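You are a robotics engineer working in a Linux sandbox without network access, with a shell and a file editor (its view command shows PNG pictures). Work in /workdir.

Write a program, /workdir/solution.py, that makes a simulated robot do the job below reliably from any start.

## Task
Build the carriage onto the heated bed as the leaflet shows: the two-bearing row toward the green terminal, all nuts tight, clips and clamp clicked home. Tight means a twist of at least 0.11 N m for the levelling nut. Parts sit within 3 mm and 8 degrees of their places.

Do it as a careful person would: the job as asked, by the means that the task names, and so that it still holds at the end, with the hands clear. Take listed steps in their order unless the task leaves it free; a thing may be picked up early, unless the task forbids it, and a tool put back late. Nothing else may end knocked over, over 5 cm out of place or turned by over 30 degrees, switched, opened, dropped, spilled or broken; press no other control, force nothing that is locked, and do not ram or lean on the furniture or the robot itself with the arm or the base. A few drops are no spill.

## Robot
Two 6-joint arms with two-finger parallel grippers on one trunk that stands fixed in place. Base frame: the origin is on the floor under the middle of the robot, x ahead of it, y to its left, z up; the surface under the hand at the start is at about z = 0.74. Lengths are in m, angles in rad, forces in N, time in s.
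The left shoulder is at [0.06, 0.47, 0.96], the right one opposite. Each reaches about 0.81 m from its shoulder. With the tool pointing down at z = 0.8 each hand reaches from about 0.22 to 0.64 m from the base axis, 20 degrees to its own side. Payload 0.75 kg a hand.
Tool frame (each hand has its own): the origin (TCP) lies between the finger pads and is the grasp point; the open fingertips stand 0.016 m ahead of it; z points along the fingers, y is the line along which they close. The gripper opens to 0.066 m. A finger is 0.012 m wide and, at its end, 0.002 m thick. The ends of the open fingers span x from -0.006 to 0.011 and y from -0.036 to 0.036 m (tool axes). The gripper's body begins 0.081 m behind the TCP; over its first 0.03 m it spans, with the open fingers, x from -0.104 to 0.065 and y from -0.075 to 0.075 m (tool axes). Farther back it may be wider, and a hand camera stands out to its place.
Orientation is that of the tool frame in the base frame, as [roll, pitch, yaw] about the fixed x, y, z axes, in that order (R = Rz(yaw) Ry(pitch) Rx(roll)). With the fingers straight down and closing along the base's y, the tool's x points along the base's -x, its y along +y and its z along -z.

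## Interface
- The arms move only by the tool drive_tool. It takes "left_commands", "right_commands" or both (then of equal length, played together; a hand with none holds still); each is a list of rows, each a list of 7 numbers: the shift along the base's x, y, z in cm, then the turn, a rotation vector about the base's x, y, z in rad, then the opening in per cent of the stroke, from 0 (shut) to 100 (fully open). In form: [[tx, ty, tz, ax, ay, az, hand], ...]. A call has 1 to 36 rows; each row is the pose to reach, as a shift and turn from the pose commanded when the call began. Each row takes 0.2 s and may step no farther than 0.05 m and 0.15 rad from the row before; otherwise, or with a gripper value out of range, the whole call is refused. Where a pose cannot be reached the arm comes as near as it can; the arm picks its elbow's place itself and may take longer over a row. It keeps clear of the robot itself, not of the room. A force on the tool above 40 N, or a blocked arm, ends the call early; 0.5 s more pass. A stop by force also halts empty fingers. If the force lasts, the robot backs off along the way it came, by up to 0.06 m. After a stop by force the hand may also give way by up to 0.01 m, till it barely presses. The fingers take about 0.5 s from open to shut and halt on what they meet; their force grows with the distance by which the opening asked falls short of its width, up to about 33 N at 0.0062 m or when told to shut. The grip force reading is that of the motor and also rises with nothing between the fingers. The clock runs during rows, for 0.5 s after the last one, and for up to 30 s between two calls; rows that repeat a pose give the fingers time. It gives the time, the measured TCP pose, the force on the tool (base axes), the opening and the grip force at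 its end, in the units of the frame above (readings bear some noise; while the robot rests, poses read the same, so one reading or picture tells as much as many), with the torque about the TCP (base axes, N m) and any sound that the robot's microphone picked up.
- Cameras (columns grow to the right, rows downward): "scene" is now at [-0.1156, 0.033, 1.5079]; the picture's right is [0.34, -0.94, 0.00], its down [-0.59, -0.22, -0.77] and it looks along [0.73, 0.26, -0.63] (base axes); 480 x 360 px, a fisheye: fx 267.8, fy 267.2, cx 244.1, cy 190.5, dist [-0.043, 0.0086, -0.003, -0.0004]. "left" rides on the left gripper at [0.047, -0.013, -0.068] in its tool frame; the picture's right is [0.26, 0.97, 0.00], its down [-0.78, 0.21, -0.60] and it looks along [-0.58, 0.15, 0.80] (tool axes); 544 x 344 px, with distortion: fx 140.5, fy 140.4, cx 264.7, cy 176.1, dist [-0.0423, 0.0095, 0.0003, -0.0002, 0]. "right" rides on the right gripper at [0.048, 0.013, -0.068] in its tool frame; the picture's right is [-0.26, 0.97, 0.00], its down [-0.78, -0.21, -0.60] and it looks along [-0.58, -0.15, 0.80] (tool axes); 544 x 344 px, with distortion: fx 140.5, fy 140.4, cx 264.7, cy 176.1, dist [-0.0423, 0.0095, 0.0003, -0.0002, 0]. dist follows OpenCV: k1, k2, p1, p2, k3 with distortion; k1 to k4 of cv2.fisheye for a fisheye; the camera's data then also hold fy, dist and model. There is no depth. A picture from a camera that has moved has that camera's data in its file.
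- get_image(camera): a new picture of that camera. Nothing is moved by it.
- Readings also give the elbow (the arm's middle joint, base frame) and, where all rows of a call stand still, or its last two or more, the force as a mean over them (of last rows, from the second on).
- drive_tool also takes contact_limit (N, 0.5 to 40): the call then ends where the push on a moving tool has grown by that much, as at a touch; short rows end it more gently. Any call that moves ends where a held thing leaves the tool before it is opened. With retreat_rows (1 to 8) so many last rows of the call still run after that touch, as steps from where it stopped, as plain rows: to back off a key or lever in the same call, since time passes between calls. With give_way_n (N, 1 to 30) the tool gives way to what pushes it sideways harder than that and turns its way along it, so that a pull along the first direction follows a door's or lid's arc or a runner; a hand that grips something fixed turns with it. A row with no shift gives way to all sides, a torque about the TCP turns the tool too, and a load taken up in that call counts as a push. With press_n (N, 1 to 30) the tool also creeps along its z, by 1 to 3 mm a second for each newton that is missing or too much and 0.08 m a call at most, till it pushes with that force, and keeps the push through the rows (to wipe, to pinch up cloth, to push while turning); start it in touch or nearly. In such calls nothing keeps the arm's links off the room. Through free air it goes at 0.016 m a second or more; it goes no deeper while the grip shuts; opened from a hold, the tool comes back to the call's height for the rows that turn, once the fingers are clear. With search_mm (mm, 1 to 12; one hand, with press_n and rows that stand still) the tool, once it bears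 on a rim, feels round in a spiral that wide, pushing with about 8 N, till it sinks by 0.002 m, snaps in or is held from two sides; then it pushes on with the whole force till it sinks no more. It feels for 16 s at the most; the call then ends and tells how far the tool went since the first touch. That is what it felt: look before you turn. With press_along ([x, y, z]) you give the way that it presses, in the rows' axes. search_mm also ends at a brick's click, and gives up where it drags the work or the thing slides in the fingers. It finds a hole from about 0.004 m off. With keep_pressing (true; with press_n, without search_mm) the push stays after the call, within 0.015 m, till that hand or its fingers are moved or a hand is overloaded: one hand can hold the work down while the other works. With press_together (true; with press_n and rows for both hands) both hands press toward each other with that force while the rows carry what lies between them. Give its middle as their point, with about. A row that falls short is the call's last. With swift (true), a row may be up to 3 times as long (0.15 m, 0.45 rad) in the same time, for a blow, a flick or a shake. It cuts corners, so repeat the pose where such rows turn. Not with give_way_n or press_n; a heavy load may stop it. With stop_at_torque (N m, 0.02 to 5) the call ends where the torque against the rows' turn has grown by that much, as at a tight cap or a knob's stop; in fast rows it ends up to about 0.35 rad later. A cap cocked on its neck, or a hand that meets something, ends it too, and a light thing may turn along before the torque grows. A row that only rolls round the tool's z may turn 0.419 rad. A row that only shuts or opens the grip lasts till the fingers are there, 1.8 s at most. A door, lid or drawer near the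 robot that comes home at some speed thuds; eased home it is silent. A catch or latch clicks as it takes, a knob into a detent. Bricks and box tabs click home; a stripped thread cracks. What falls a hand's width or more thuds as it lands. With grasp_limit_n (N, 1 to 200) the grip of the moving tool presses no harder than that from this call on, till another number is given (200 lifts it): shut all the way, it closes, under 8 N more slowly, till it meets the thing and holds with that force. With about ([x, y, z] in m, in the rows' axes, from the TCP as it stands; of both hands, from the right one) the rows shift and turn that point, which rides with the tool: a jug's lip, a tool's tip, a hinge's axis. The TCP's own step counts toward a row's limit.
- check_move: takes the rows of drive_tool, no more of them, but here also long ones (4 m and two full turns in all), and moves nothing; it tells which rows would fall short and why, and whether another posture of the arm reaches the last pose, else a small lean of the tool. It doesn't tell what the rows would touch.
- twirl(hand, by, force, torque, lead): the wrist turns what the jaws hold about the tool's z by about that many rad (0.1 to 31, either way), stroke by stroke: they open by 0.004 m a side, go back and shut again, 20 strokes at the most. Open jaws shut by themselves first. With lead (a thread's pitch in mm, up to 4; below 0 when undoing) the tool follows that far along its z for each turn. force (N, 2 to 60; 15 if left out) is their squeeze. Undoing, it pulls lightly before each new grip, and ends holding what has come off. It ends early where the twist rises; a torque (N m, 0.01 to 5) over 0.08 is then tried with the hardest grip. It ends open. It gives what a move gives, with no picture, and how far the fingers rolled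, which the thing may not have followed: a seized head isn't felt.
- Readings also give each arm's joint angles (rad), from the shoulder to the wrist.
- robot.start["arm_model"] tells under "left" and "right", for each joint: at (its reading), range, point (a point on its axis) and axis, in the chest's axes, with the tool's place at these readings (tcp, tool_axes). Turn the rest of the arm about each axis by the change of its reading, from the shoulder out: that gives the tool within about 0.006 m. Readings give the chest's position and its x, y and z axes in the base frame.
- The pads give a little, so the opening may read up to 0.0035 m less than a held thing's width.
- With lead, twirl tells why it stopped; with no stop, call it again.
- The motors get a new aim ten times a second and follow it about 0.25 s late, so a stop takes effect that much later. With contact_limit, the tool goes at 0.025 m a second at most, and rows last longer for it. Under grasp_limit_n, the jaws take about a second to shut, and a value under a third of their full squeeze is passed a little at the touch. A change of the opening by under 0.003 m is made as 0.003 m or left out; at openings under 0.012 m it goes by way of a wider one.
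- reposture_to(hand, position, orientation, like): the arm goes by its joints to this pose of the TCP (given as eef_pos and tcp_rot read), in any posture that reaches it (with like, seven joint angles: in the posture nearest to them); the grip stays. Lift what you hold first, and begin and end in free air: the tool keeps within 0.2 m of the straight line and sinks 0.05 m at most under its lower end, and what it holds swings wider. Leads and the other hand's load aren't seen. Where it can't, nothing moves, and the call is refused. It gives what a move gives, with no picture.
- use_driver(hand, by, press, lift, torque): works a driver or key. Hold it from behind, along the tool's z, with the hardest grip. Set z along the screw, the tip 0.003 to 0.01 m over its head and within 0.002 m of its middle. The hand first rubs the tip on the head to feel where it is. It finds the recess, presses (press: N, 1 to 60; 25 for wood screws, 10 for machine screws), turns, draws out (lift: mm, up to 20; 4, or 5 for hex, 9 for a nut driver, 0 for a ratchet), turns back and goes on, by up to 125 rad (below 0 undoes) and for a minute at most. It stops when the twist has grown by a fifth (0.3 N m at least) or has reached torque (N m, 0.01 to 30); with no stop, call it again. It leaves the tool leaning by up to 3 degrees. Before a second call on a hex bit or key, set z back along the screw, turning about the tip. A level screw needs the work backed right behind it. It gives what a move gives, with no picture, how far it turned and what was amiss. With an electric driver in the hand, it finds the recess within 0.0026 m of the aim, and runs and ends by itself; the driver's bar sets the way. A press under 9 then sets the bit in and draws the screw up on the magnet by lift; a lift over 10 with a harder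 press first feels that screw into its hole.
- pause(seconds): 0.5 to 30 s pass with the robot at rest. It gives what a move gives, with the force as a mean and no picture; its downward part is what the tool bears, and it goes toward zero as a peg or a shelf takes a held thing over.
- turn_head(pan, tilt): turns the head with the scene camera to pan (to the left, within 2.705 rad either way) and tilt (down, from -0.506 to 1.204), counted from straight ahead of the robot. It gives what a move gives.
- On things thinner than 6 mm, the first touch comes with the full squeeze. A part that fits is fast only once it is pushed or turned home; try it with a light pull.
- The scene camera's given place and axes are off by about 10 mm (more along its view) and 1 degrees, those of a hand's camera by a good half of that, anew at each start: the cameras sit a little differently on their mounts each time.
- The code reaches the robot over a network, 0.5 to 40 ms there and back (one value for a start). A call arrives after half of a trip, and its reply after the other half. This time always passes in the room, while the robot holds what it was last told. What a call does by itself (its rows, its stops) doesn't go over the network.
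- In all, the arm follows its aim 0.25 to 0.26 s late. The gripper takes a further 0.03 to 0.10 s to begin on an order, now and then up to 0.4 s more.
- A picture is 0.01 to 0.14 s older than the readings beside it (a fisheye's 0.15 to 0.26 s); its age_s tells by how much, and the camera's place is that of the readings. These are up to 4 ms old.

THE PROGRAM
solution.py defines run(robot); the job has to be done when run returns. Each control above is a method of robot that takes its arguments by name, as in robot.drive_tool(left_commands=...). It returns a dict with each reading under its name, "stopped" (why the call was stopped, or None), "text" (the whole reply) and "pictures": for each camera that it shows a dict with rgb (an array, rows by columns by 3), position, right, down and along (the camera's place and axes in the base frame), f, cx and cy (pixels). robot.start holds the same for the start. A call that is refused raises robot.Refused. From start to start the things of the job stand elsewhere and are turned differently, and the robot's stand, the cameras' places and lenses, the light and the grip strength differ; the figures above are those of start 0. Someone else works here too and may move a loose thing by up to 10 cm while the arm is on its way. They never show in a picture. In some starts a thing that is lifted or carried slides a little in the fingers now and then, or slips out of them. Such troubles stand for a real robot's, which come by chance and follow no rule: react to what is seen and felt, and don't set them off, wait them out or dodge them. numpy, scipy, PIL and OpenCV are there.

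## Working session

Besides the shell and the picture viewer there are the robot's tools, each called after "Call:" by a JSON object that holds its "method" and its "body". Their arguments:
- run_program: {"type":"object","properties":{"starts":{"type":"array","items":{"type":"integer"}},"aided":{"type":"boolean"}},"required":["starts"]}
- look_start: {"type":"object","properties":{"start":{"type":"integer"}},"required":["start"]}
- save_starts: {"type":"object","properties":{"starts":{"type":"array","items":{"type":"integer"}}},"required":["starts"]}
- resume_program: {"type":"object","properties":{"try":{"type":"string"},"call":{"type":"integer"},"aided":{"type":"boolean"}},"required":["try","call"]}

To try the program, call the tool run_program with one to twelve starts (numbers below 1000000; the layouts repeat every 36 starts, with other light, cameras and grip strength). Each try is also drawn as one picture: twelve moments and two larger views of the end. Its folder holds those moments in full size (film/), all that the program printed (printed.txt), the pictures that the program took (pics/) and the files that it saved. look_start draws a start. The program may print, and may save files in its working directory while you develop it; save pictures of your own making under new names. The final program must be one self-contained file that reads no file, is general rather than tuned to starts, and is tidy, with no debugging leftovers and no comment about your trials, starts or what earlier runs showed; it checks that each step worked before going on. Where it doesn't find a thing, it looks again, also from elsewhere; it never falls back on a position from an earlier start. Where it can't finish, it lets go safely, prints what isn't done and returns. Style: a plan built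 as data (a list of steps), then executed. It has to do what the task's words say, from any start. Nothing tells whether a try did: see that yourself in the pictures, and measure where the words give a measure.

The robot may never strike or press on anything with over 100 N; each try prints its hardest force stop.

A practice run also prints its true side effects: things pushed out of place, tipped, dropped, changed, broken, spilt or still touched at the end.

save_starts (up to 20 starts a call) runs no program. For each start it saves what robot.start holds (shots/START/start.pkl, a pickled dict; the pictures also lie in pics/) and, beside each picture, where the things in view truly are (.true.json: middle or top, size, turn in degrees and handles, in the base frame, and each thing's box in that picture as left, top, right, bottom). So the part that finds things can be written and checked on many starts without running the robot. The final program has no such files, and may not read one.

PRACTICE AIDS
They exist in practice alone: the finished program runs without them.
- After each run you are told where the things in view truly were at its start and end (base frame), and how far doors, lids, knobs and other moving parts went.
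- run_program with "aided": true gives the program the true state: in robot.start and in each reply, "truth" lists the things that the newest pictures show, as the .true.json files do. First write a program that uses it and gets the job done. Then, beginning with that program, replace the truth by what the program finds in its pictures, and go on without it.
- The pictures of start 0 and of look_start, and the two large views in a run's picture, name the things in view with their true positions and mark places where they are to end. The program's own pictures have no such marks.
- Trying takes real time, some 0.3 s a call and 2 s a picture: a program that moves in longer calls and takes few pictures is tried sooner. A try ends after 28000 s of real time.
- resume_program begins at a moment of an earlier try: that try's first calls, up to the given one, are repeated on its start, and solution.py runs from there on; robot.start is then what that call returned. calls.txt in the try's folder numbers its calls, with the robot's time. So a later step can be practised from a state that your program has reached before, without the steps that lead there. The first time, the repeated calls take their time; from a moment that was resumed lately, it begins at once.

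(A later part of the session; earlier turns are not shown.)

```bash
cd /workdir && cat src/f_job.py
```

```text
# ---------------------------------------------------------------- the work

# For the left arm, mirrored for the right: x, y, z, the camera's heading, the lean and its heading.
VIEWS = [(0.36, 0.3, 0.87, 0.8, 0, 0), (0.38, 0.2, 0.86, 0, 0, 0), (0.40, 0.2, 0.86, 0, -0.4, 0),
         (0.40, 0.15, 0.86, 1.5, 0.4, 1.5), (0.40, 0.15, 0.86, 1.5, 0.5, -1.5), (0.38, 0.05, 0.86, 1.3, 0, 0),
         (0.38, 0.05, 0.86, 0, 0, 0), (0.5, 0, 0.86, 0.6, 0.55, -0.8), (0.5, 0, 0.86, -0.8, 0.55, -0.8),
         (0.56, 0.05, 0.86, -2, 0.6, -0.7), (0.45, 0.2, 0.86, -3, 0, 0), (0.38, 0.2, 0.86, -1.5, 0, 0)]
FRINGE = [(0.1, -0.1, 0), (0.25, -0.1, 0), (0.37, -0.09, 0), (0.44, 0.04, 0), (0.1, 0.6, 0), (0.28, 0.6, 0)]
PLATE_FALLS = (0, 0.0078, 0.0258, -0.0142)                   # its rest, its seat, the screws' tips, the table
NUT_OPENING, NUT_STROKE = 0.056, 2.85
NUT_FREE_TURN = 34.3                                         # rad that a nut runs at least before it bears
NUT_SNUG, NUT_TIGHT = 0.19, 0.27                             # N m as read, the wrist's own friction included


class Search:
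    """Chooses where to try a part next. One that comes down in vain sinks the deeper the nearer it is to its seat."""

    SPOTS = np.stack(np.meshgrid(*[np.arange(-20, 21) * 0.0003] * 2, [0]), -1)[:, :, 0]

    def __init__(self, spread):
        self.odds = (1 + (norm(self.SPOTS) / spread) ** 2 / 4) ** -3
        self.slips, self.misfits = [np.zeros(3)], []

    def aim(self):
        odds = self.odds.copy()
        if self.misfits:
            level = np.sum(self.misfits, 0) / (len(self.misfits) + 0.5)
            odds *= np.prod((1 + ((self.misfits - level) / 0.0005) ** 2 / 5) ** -3, 0)
            odds /= (1 + (level / 0.0014) ** 2) ** 2
        return self.SPOTS.reshape(-1, 3)[np.argmax(blurred(odds / odds.max(), 2))] - np.mean(self.slips, 0)

    def missed(self, aimed, reached, over_rim):
        reached = reached * [1, 1, 0]
        distance = norm(self.SPOTS - reached)
        self.odds *= 1 - 0.9 * np.exp(-0.5 * (distance / 0.0008) ** 2)
        self.misfits.append(over_rim + 0.0029 - 0.7 * np.minimum(distance, 0.0045))
        self.slips.append(np.clip(reached - aimed, -0.003, 0.003))


class Job:
    def __init__(self, robot):
        self.robot, self.bench = robot, None
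        self.arms = [Arm(robot, side) for side in ("right", "left")]

    # ------------------------------------------------------------ looking

    def park(self, arm):
        rest = tool_pose((0.25, 0.38 * arm.sign, 0.99), 0)
        if arm.adrift or norm(arm.pose.p - rest.p) > 0.03:
            arm.travel(rest)
            arm.anchor()

    def use(self, arm):
        for other in self.arms:
            if other is not arm or arm.adrift:
                self.park(other)
        return arm

    def look(self, arm):
        return arm.look(self.bench.mat)

    def tour(self, arm, mat):
        """Pictures of the arm's half of the table."""
        low, high = mat.p[1] + 0.03, mat.p[1] + MAT_SIZE[1] - 0.03
        poses = [tool_pose((x, np.clip(arm.sign * y, low, high), z), arm.sign * yaw, lean, arm.sign * toward)
                 for x, y, z, yaw, lean, toward in VIEWS]
        for x, inset, yaw in ((0.3, 0.15, -0.2), (0.31, 0.03, 0), (0.18, 0.03, 0.3), (0.05, 0.03, 0)):
            point = mat @ [x, MAT_SIZE[1] / 2 + arm.sign * (MAT_SIZE[1] / 2 - inset), 0.125]
            leaning = (tool_pose(point, arm.sign * yaw, lean, arm.outward(point)) for lean in (0, 0.2, 0.4, 0.6))
            poses += [pose for pose in leaning if arm.slack(pose) > 0.2][:1]
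        self.use(arm).opening, shots = STROKE, []
        for pose in poses:
            arm.travel(pose, rest=1)
            shots.append(arm.look(mat))
        self.park(arm)
        return shots

    def view(self, point, sides):
        """Pictures of a point from nearby, from that many sides."""
        relief, views, shots = Relief(self.bench, self.bench.solids()), [], []
        for arm, yaw, lean in product(self.arms, np.arange(12) * np.pi / 6, (0, 0.3, 0.6, 0.8)):
            pose = tool_pose(point, yaw, lean, arm.outward(point)) @ Pose((0.04, 0, -0.09 / np.cos(lean)))
            views.append((arm.strain(pose) + relief.crowding(pose, fingers(STROKE)) + 0.5 * lean, yaw, arm, pose))
        views = sorted((view for view in views if view[0] < 2), key=lambda view: view[0])
        while views and len(shots) < sides:
            _, yaw, arm, pose = views[0]
            self.use(arm).opening = STROKE
            arm.travel(pose, rest=1)
            shots.append(self.look(arm))
            views = [view for view in views if abs(wrap(view[1] - yaw)) > 1]
        return shots

    def spot_mat(self):
        for pan, tilt in ((0, 0.9), (0.3, 0.8), (-0.3, 0.8)):
            self.robot.turn_head(pan=pan, tilt=tilt)
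            mat = find_mat(Shot(self.robot.get_image(camera="scene")["pictures"]["scene"]))
            if mat:
                return mat
        raise Trouble("the mat is not in sight")

    def survey(self):
        """Free the hands, look over the table and take stock; the first time, gauge the arms on the mat's lines."""
        self.clear_hands()
        mat = self.bench.mat if self.bench else self.spot_mat()
        shots = {arm.side: self.tour(arm, mat) for arm in self.arms}
        if not self.bench:
            mat, share = calibrate([arm.rig for arm in self.arms], shots, mat)
            say("mat", mat.p, mat.yaw, share)  #D
            if share < 0.6:
                raise Trouble("the arms could not be gauged on the mat")
            self.bench = Bench(mat)
            self.robot.keep("survey", shots)  #D
        shots = sum(shots.values(), [])
        self.find_boards(shots)
        self.find_mounted(shots)
        self.find_loose(shots)

    def find_board(self, board, shots, last, tops=(0,)):
        """A board's pose: where it was last, or else wherever it shows, at one of these heights over its usual one."""
        fits = [board.fit(shots, last, leeway(0.005, 0, 0, 0.05))] if last else []
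        for top in board.top + np.array(tops):
            if any(share > 0.55 for _, share in fits):
                break
            guess = board.locate(Map.mosaic(shots, top)[0], self.bench.on_mat(GRID, 0.02))
            fits += [board.fit(shots, flat(*guess.p[:2], guess.yaw, top), leeway(0.01, 0, 0, 0.1))] if guess else []
        pose, share = max(fits, key=lambda fit: fit[1], default=(None, 0))
        if pose and share < 0.55 and len(tops) > 1:
            pose, share = board.fit(shots, pose, leeway(0.01, 0.01, 0.2, 0.1))
        say("board", board.name, [round(f, 2) for _, f in fits], round(share, 2), pose and mm(pose.p), pose and self.robot.off(board, pose.p))  #D
        if share < 0.3:
            raise Trouble(f"the {board.name} is not in sight")
        return pose

    def find_boards(self, shots):
        bench = self.bench
        bench.rack = self.find_board(RACK, shots, bench.rack)
        if bench.mounted(PLATE):
            covered = [shot.covered(bench.covers()) for shot in shots]
            seated = bench.plate.pose.p[2] - PLATE.top
            return bench.shift_base(PLATE, self.find_board(PLATE, covered, bench.plate.pose, [seated]))
        plate = self.find_board(PLATE, shots, bench.plate and bench.plate.pose, PLATE_FALLS if bench.rest else [0])
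        covers = [plate @ points for points in PLATE_SLABS] + (bench.covers() if bench.bed else [])
        bed = self.find_board(BED, [shot.covered(covers) for shot in shots], bench.bed)
        bench.plate, bench.rest, bench.bed = Part(PLATE, plate), bench.rest or plate, bench.bed or bed
        bench.shift_base(BED, bed)
        off = bench.seat(PLATE, 0).inv() @ plate
        if norm(off.p) < 0.004 and abs(off.yaw) < 0.05:
            bench.plate.seat = 0

    def find_mounted(self, shots):
        """See which seats are taken, as far as they are not built over."""
        bench, known = self.bench, {(part.kind, part.seat): part for part in self.bench.mounted()}
        built_over = {SPACER: range(4) if bench.plate.seat == 0 else (),
                      BEARING: [part.seat for part in bench.mounted(CLIP)]}
        bench.parts = [bench.plate]
        for kind in KINDS if bench.plate.seat == 0 else [SPACER]:
            for seat in range(kind.count):
                part, pose = known.get((kind, seat)), bench.seat(kind, seat)
                near = clearest(shots, pose.p, 0.7 * kind.radius, 4)
                if near and seat not in built_over.get(kind, ()):
                    found, fit = kind.fit(near, pose, leeway(0.003, 0.002, 0, 0))
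                    if part or fit > 0.6: say("stock seat", kind.name, seat, round(fit, 2), mm(found.p - pose.p))  #D
                    there = fit > 0.72 and norm((found.p - pose.p)[:2]) < 0.005 and found.p[2] < pose.p[2] + 0.004
                    part = (part or Part(kind, pose, seat)) if there else None
                bench.parts += [part] if part else []

    def find_loose(self, shots):
        """Find the parts that are not mounted: on the mat as they usually lie, then farther afield and any way up."""
        bench, floor = self.bench, np.maximum(heights_of(self.bench.slabs()), TABLE)
        for pose in (bench.rack @ seat for seat in RACK_SEATS):
            fit = BEARING.fit(clearest(shots, pose.p, 0.015, 4), pose, leeway(0.002, 0, 0, 0))[1]
            say("stock rack", round(fit, 2))  #D
            bench.parts += [Part(BEARING, pose)] if fit > 0.6 and bench.missing(BEARING) else []
        x, y, _ = np.moveaxis(bench.mat.inv() @ GRID, 2, 0)
        for thorough in (False, True):
            shots = shots + [shot for spot in FRINGE * thorough for shot in self.view(bench.mat @ spot, 1)]
            mosaic, seen = Map.mosaic(shots, floor + 0.01)
            bare = blurred(is_wood(mosaic), 10) > 0.3
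            region = (x > -0.04) & ((x < 0.39) | (x < 0.55) & bare) & (bench.clutter == 0)
            region &= np.abs(y - MAT_SIZE[1] / 2) < MAT_SIZE[1] / 2 + (0.2 if thorough else 0.045)
            plain = (blurred(is_table(mosaic) & seen, 12) > 0.65) & (room_around(bench.slabs()) > 0.004)
            for kind in filter(bench.missing, KINDS):
                where = region & bench.unclaimed() & (plain | (kind is not BEARING))
                rests = kind.rests if thorough or bench.handled else kind.rests[:1]
                found = find_parts(kind, shots, mosaic, floor, where, rests)
                say("stock", kind.name, bench.missing(kind), [(round(f, 2), *mm(p.p)[:2], self.robot.off(kind, p.p)) for p, f in found if f > 0.6])  #D
                self.claim(kind, found, floor, 0.4 if thorough else 0.75)
            if not any(map(bench.missing, KINDS)):
                return bench.note_clutter(mosaic, seen)

    def claim(self, kind, found, floor, poorest):
        """Take the best finds for the missing parts; look closer at those that are in any doubt."""
        bench, enough = self.bench, {CLIP: 0.7, BEARING: 0.75, CLAMP: 0.8}.get(kind, 0.85)

        def doubt(pose):
            return 0.1 * ~bench.on_mat(pose.p, -0.02) + 0.1 * sum(norm(pose.p - p) < 0.006 for p in bench.vacated)

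        for pose, fit in sorted(found, key=lambda find: doubt(find[0]) - find[1]):
            if not bench.missing(kind) or fit < poorest or bench.overlaps(pose @ kind.points):
                continue
            if doubt(pose) or fit < (0.96 if kind is NUT else 0.9):
                spot = np.r_[pose.p[:2], at(floor, pose.p)]
                pose, fit = recognise(kind, self.view(spot, 2), spot, kind.rests)
                say("stock close", kind.name, round(fit, 2), mm(pose.p), self.robot.off(kind, pose.p))  #D
            if fit >= enough and not bench.overlaps(pose @ kind.points):
                bench.parts.append(Part(kind, pose))

    def inspect(self, part):
        """Tell the clamp's socket from its slot by close looks at both."""
        relief, shots = Relief(self.bench, self.bench.solids()), []
        along = np.arctan2(part.pose.R[1, 2], part.pose.R[0, 2])
        for yaw in (along, along + np.pi):
            poses = [tool_pose(part.pose.p + 0.03 * UP, yaw + aside, lean) @ Pose(-TIP)
                     for aside in (0, 0.5, -0.5) for lean in (0.7, 0.5, 0.25, 0, -0.3, -0.6)]
            views = [(arm.strain(pose) + relief.crowding(pose, fingers(0.05)) + 0.05 * (i % 6) + 0.2 * (i > 5),
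                      arm, pose) for arm in self.arms for i, pose in enumerate(poses)]
            cost, arm, pose = min(views, key=lambda view: view[0])
            if cost < np.inf:
                self.use(arm).opening = 0.05
                arm.travel(pose, rest=1)
                shots.append(self.look(arm))
        ways = [part.pose, part.pose @ Pose(R=rot_y(np.pi))]
        fits = [[CLAMP.fit([shot], pose, sliding(CLAMP, pose))[1] for shot in shots] for pose in ways]
        say("inspect", np.round(fits, 4).tolist(), [self.robot.askew(CLAMP, pose) for pose in ways])  #D
        if np.max(fits, initial=0) < 0.8:
            raise Trouble("the clamp is no longer where it was")
        part.pose, part.inspected = ways[np.argmin(np.log(1.001 - np.array(fits)).sum(1))], True

    def check_hold(self, arm):
        """See where the part sits in the fingers, if need be against another background; they hide a bearing."""
        kind, tool = arm.load.kind, arm.pose
        if arm.width < (0.04 if kind is BEARING else 0.002):
            raise Trouble(f"the {kind.name} is no longer in the fingers")
        if kind is BEARING:
            return
        motions = np.array([np.r_[0.003 * np.cross(tool.R[:, 1], UP), 0, 0, 0], np.r_[0.002 * tool.R[:, 1], 0, 0, 0],
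                            np.r_[0.0012 * UP, 0, 0, 0]])
        motions = leeway(0.002, 0.001, 0.02, 0.02) if kind is PLATE else motions
        for aside, enough in ((0, 0.8), (0.03, 0.7), (-0.03, 0.6)):
            if aside:
                arm.move(tool @ Pose((0, aside, 0)), rest=1)
            pose, fit = kind.fit([self.look(arm)], arm.pose @ arm.hold, motions)
            say(f"  [{self.robot.n}] hold", kind.name, round(fit, 2), mm(pose.p - (arm.pose @ arm.hold).p), "w", arm.width, self.robot.off(kind, pose.p))  #D
            if fit > (0.3 if kind is PLATE else enough):
                arm.hold = arm.pose.inv() @ pose
                return
        raise Trouble(f"the {kind.name} is not in the fingers as it should be")

    def check_base(self, arm):
        """See where the mounted plate or else the bed is, rolling the hand round until enough of its edges show."""
        bench, shots, start = self.bench, [], arm.joints
        board, last = bench.top_board()
        for roll in (0, 1.2, 2.4):
            if roll:
                arm.follow([start - np.sign(start[5]) * roll * ROLL], rest=1)
            load = [arm.pose @ arm.hold @ arm.load.kind.points] if arm.load else []
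            shots.append(self.look(arm).covered(bench.covers() + load))
            pose, share = board.fit(shots, last, leeway(0.004, 0, 0, 0.03))
            shown = board.shown(shots, last)
< truncated lines 260-327 >
...   def shift(self, part, move):
        """Take a part and set it down elsewhere."""
        before = part.pose
        self.take(part, move)
        self.set_down(move.arm, move.place @ move.pick.inv() @ before)

    # ------------------------------------------------------------ the bed

    def draw_bed(self):
        """Clear a way and draw the bed to where its nuts can be turned from above."""
        bench = self.bench
        for _ in range(3):
            if screw_reach(bench.bed).max() < UPRIGHT_REACH + (0.012 if bench.mounted() else 0.003):
                return
            haul, planned = plan_haul(self.arms, bench), bench.bed
            say("haul", mm(haul.path[-1].p), np.degrees(haul.path[-1].yaw).round(), [lean_of(g[0]) for g in haul.tools])  #D
            for part in in_the_way(bench, haul.path):
                picks = ways_to_take(self.arms, bench, part)
                self.shift(part, plan_set_down(self.arms, bench, part, picks, keep_free=reserved(haul.path)))
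            self.lead_bed(haul, planned)
        raise Trouble("the bed did not come within reach")

    def clear_bed(self):
        """Take off what has fallen onto the bed or the plate."""
        bench = self.bench
        for part in bench.loose():
            if part.kind is not PLATE and np.abs(bench.bed.inv() @ part.pose.p)[:2].max() < 0.09:
                self.shift(part, plan_set_down(self.arms, bench, part, ways_to_take(self.arms, bench, part)))

    def lead_bed(self, haul, planned):
        starts = []
        for arm, grasp, tools in zip(self.arms, haul.grasps, haul.tools):
            arm.opening = grasp.width + 0.016
            arm.travel(above(tools[0]).shifted([0, 0.09 * arm.sign, 0.02]))
        for arm, tools in zip(self.arms, haul.tools):
            arm.move(above(tools[0]), rest=1)
            self.check_base(arm)
            starts.append(self.bench.bed @ planned.inv() @ tools[0])
            arm.rehearse(starts[-1].raised(0.03))
            if not arm.come_down(starts[-1], 0.018, 0.003):
                raise Trouble("the fingers did not get down beside a screw of the bed")
        for arm, grasp in zip(self.arms, haul.grasps):
            if not -0.0028 < arm.grip(0, 15) - grasp.width < 0.004:
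                raise Trouble("the grip on a screw of the bed failed")
        paths = {arm: [arm.joints_for(a.toward(b, share)) + arm.bias
                       for a, b in zip([start] + tools[1:], tools[1:]) for share in (0.5, 1)]
                 for arm, start, tools in zip(self.arms, starts, haul.tools)}
        for _ in range(2):
            aims = {arm: arm.aims(paths[arm]) for arm in self.arms}
            count = max(map(len, aims.values()))
            drive(self.robot, {arm: rows + rows[-1:] * (count - len(rows)) for arm, rows in aims.items()})
            for arm, tools in zip(self.arms, haul.tools): show(arm, tools[-1], "hauled")  #D
            paths = {arm: [paths[arm][-1] + arm.joints_for(tools[-1]) - arm.joints]
                     for arm, tools in zip(self.arms, haul.tools)}
        for arm in self.arms:
            arm.relax()
            arm.grip(arm.width + 0.012)
        self.bench.shift_base(BED, haul.path[-1])
        shots = []
        for arm in self.arms:
            arm.move(above(arm.pose), rest=1)
            shots.append(self.look(arm))
        board, pose = self.bench.top_board()
        self.bench.shift_base(board, self.find_board(board, shots, pose, [pose.p[2] - board.top]))
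        for arm in self.arms:
            arm.move(arm.pose.shifted([0, 0.09 * arm.sign, 0.02]))

    # ------------------------------------------------------------ mounting

    def mount(self, kind, count):
        """Go on until that many parts of a kind are mounted."""
        bench = self.bench
        for _ in range(8):
            for part in bench.mounted(kind):
                if FITTINGS[kind].clicks and not part.tight:
                    self.press_again(part)
            if len(bench.mounted(kind)) >= count:
                return
            for part in bench.loose(kind) if kind is CLAMP else []:
                if not part.inspected:
                    self.inspect(part)
            part, move, seat = plan_mounting(self.arms, bench, kind)
            if seat is None:
                self.shift(part, move)
                continue
            way_round = bench.seat(kind, seat).inv() @ move.place @ move.pick.inv() @ part.pose
            if kind is PLATE:
                self.use(move.arm).travel(above(move.place), rest=1)
                self.check_base(move.arm)
            self.take(part, move)
            self.insert(move.arm, seat, way_round)
        raise Trouble(f"no {kind.name} came to lie so that it could be mounted")

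    def insert(self, arm, seat, way_round):
        bench, part = self.bench, arm.load
        kind, fitting = part.kind, FITTINGS[part.kind]

        def tool(height):
            return (bench.seat(kind, seat) @ way_round).raised(height) @ arm.hold.inv()

        def height():
            return (arm.pose @ arm.hold).p[2] - bench.seat(kind, seat).p[2]

        def sinks(offset):
            """Go down step by step for as long as the part follows."""
            arm.dip(tool(fitting.rim - 0.006).shifted(offset), 0.010)
            reached = arm.pose.p - tool(0).p
            say(f"  [{self.robot.n}] tap", mm(offset)[:2], "h", mm(height()), "xy", mm(reached)[:2], "F", (arm.force[2] - unloaded).round(1), self.robot.gap(kind, seat))  #D
            if norm((reached - offset)[:2]) > 0.008:
                raise Trouble(f"the hand is held off the seat of a {kind.name}")
            search.missed(offset, reached, height() - fitting.rim)
            slip = np.clip(np.median(perches or [0]) - fitting.rim, 0, 0.003)
            if height() > fitting.rim - 0.003 + fitting.clicks * min(0.0015, 0.0002 * tap):
                perches.append(height())
                return False
            for level in fitting.levels:
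                arm.lower(tool(level).shifted(offset))
                say(f"  [{self.robot.n}] low h", mm(height()), "F", (arm.force[2] - unloaded).round(1), self.robot.gap(kind, seat))  #D
                if height() > level + 0.0045 + slip:
                    return False
            return not fitting.clicks or self.press_home(arm, unloaded)

        arm.trying = [tool(0)]
        for tap in range(24):
            if tap % 8 == 0:
                arm.travel(above(tool(fitting.rim + 0.03)), rest=1, step=0.02 if kind is PLATE else 0.03)
                if kind is not PLATE:
                    self.check_base(arm)
                self.check_hold(arm)
                arm.rehearse(tool(fitting.rim + 0.008), 2)
                search, perches, unloaded = Search(0.0011 + 0.0001 * tap), [], arm.force[2]
            if sinks(search.aim()):
                break
            if height() < fitting.rim - 0.003:
                arm.move(tool(fitting.rim + 0.008), step=0.006)
        else:
            raise Trouble(f"a {kind.name} did not go onto its seat")
        part.pose, part.seat, part.tight = bench.seat(kind, seat), seat, fitting.clicks
        self.let_go(arm)
        part.tight = fitting.clicks and arm.clicked
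        self.check_seated(part, self.look(arm))

    def press_home(self, arm, unloaded):
        """Press harder step by step until the part clicks; gives whether it did."""
        arm.sounds = ""
        for _ in range(10):
            if arm.sounds or arm.force[2] - unloaded > 28 or norm(arm.force) > 33:
                break
            arm.press(4)
            say(f"  [{self.robot.n}] press F", (arm.force[2] - unloaded).round(1), mm(arm.pose.p), arm.sounds)  #D
        arm.relax()
        return arm.clicked

    def press_again(self, part):
        """Make sure of a part that sits on its seat but was not heard to click."""
        ways = ways_to_mount(self.arms, self.bench, part.kind, part.pose)
        move = cheapest(part.kind, ways, ways)
        self.grasp(part, move)
        self.press_home(move.arm, move.arm.force[2])
        part.tight = True
        self.let_go(move.arm)

    def check_seated(self, part, shot):
        kind = part.kind
        motions = leeway(0.003, 0.001, 0, 0.02) if kind is PLATE else leeway(0.004, 0, 0, 0)
        pose, fit = kind.fit([shot], part.pose, motions)
        say(f"  [{self.robot.n}] seated", kind.name, round(fit, 2), mm(pose.p - part.pose.p), self.robot.gap(kind, part.seat))  #D
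        if fit < (0.3 if kind is PLATE else 0.65) or norm(pose.p - part.pose.p) > 0.004:
            part.seat = None if kind is PLATE else part.seat
            raise Trouble(f"a {kind.name} does not sit on its seat")
        if kind is PLATE:
            part.pose = pose

    # ------------------------------------------------------------ tightening

    def tighten(self, seat):
        """Turn a nut down stroke by stroke, until the twist at the wrist shows that it is tight."""
        bench = self.bench
        nut = next(part for part in bench.mounted(NUT) if part.seat == seat)
        if nut.tight:
            return
        arm = self.use(min(self.arms, key=lambda arm: norm((nut.pose.p - SHOULDER[arm.side])[:2])))

        def tool():
            point = bench.seat(NUT, seat).p + 0.011 * UP
            for lean in (0, 0.025, 0.05, 0.075):
                pose = tool_pose(point, arm.outward(point), lean)
                if arm.slack(pose.raised(0.05)) > 0.06:
                    return arm.rig.tool(arm.joints_for(pose) * (1 - ROLL) - NUT_STROKE * ROLL)
            raise Trouble("a nut is out of reach")

        arm.opening = NUT_OPENING
        arm.travel(tool().raised(0.045), rest=1)
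        self.check_base(arm)
        bench.reseat()
        arm.rehearse(tool().raised(0.026))
        for _ in range(12):
            pose, fit = NUT.fit([self.look(arm)], nut.pose, sliding(NUT, nut.pose))
            if fit < 0.7:
                raise Trouble("a nut is no longer where it was")
            bench.shift_base(BED, bench.bed.shifted(pose.p - nut.pose.p))
            if norm(arm.pose.p - tool().p) > 0.004:
                if not arm.come_down(tool(), 0.018, 0.0022):
                    raise Trouble("the fingers did not get down beside a nut")
                arm.relax(0.3)
            show(arm, tool(), f"stroke {_} fit {fit:.2f}")  #D
            if abs(arm.grip(0) - 0.038) > 0.003:
                raise Trouble("the grip on a nut failed")
            self.turn_nut(arm, nut)
            bench.reseat()
            if nut.tight:
                return self.let_go(arm)
            arm.grip(NUT_OPENING)
            arm.roll(-NUT_STROKE)
        raise Trouble("a nut did not come tight")

    def turn_nut(self, arm, nut):
        """One stroke: in one go while the nut surely runs free, else in steps that end once it is tight."""
        twists = nut.twists
        while arm.aim[5] < NUT_STROKE - 0.01 and not nut.tight:
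            step = 0.15 if max(twists[-3:]) > NUT_SNUG else 0.4 if nut.stiff else max(0.4, NUT_FREE_TURN - nut.turned)
            angle = min(NUT_STROKE, arm.aim[5] + step)
            nut.turned, nut.stiff = nut.turned + angle - arm.aim[5], True
            arm.roll(angle, **({"stop_at_torque": 0.25} if step > 1 else {}))
            nut.stiff = step < 1 or arm.twist > NUT_SNUG
            say(f"  [{self.robot.n}] turned {nut.turned:.1f} twist {arm.twist:.2f}", arm.width, self.robot.gap(NUT, nut.seat), self.robot.near("bed", np.zeros(3))["yaw"] if self.robot.truth else "")  #D
            if arm.width < 0.034:
                raise Trouble("a nut slipped from the fingers")
            twists.append(arm.twist)
            nut.tight = sum(twist > NUT_TIGHT for twist in twists[-4:]) > 1 or min(twists[-7:]) > NUT_SNUG

    # ------------------------------------------------------------ finishing, and starting afresh after trouble

    def finish(self):
        """Look the carriage over and take the hands away."""
        self.find_mounted(self.view(self.bench.plate.pose.p, 4))
        self.clear_hands()
        for kind in filter(self.bench.missing, KINDS):
            raise Trouble(f"a {kind.name} is missing from the carriage")

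    def clear_hands(self):
        """Let go of what is mounted, put back what is not, and take the arms away."""
        for arm in self.arms:
            arm.failed, arm.trying = arm.failed + arm.trying, []
            if arm.load and (arm.width < 0.002 or arm.load.seat is not None):
                arm.load = None
            if arm.opening == 0:
                arm.relax()
            if arm.opening == 0 and not arm.load:
                self.let_go(arm)
            if arm.pose.p[2] < TRAVEL - 0.01:
                arm.move(above(arm.pose), step=0.015)
        for arm in self.arms:
            arm.adrift = True
            self.park(arm)
        for arm in self.arms:
            if arm.load and arm.width > 0.002:
                self.set_down(arm, arm.load.pose)
                self.park(arm)
            arm.load = None


PLAN = [("look over the table", Job.survey),
        ("draw the bed within reach", Job.draw_bed),
        ("clear the bed of stray parts", Job.clear_bed),
        *[(f"put on spacer {n}", Job.mount, SPACER, n) for n in (1, 2, 3, 4)],
        ("put on the plate", Job.mount, PLATE, 1),
        *[(f"put on nut {n}", Job.mount, NUT, n) for n in (1, 2, 3, 4)],
        *[(f"tighten nut {seat + 1}", Job.tighten, seat) for seat in (0, 2, 1, 3)],
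        *[(f"lay in bearing {n}", Job.mount, BEARING, n) for n in (1, 2, 3)],
        *[(f"click home clip {n}", Job.mount, CLIP, n) for n in (1, 2, 3)],
        ("click home the belt clamp", Job.mount, CLAMP, 1),
        ("check the carriage", Job.finish)]
ATTEMPTS = 6


def run(robot):
    """Work through the plan. After any trouble it is taken from the top: steps whose work still holds pass at once."""
    robot = Rec(robot)  #D
    job, failures, number = robot.restored() or Job(robot), Counter(), robot.first  #D
    #F job, failures, number = Job(robot), Counter(), 0
    while number < len(PLAN) and max(failures.values(), default=0) < ATTEMPTS:
        title, action, *details = PLAN[number]
        robot.checkpoint(job, number, title)  #D
        if number >= robot.last: return robot.save()  #D
        try:
            action(job, *details)
            number += 1
        except Exception as trouble:
            print(f"{title}: {trouble}")
            if not isinstance(trouble, Trouble): say(traceback.format_exc())  #D
            say(f"TROUBLE [{robot.n}] {title}: {trouble}")  #D
            if robot.strict: return robot.save()  #D
            failures[number] += 1
            number = 0
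    if number == len(PLAN):
        print("The carriage is built.")
        return robot.save()  #D
        #F return
    try:
        job.clear_hands()
    except Exception as trouble:
        print(f"The hands could not be taken away: {trouble}")
    print("Not done:", "; ".join(step[0] for step in PLAN[max(failures):]))
    robot.save()  #D
```

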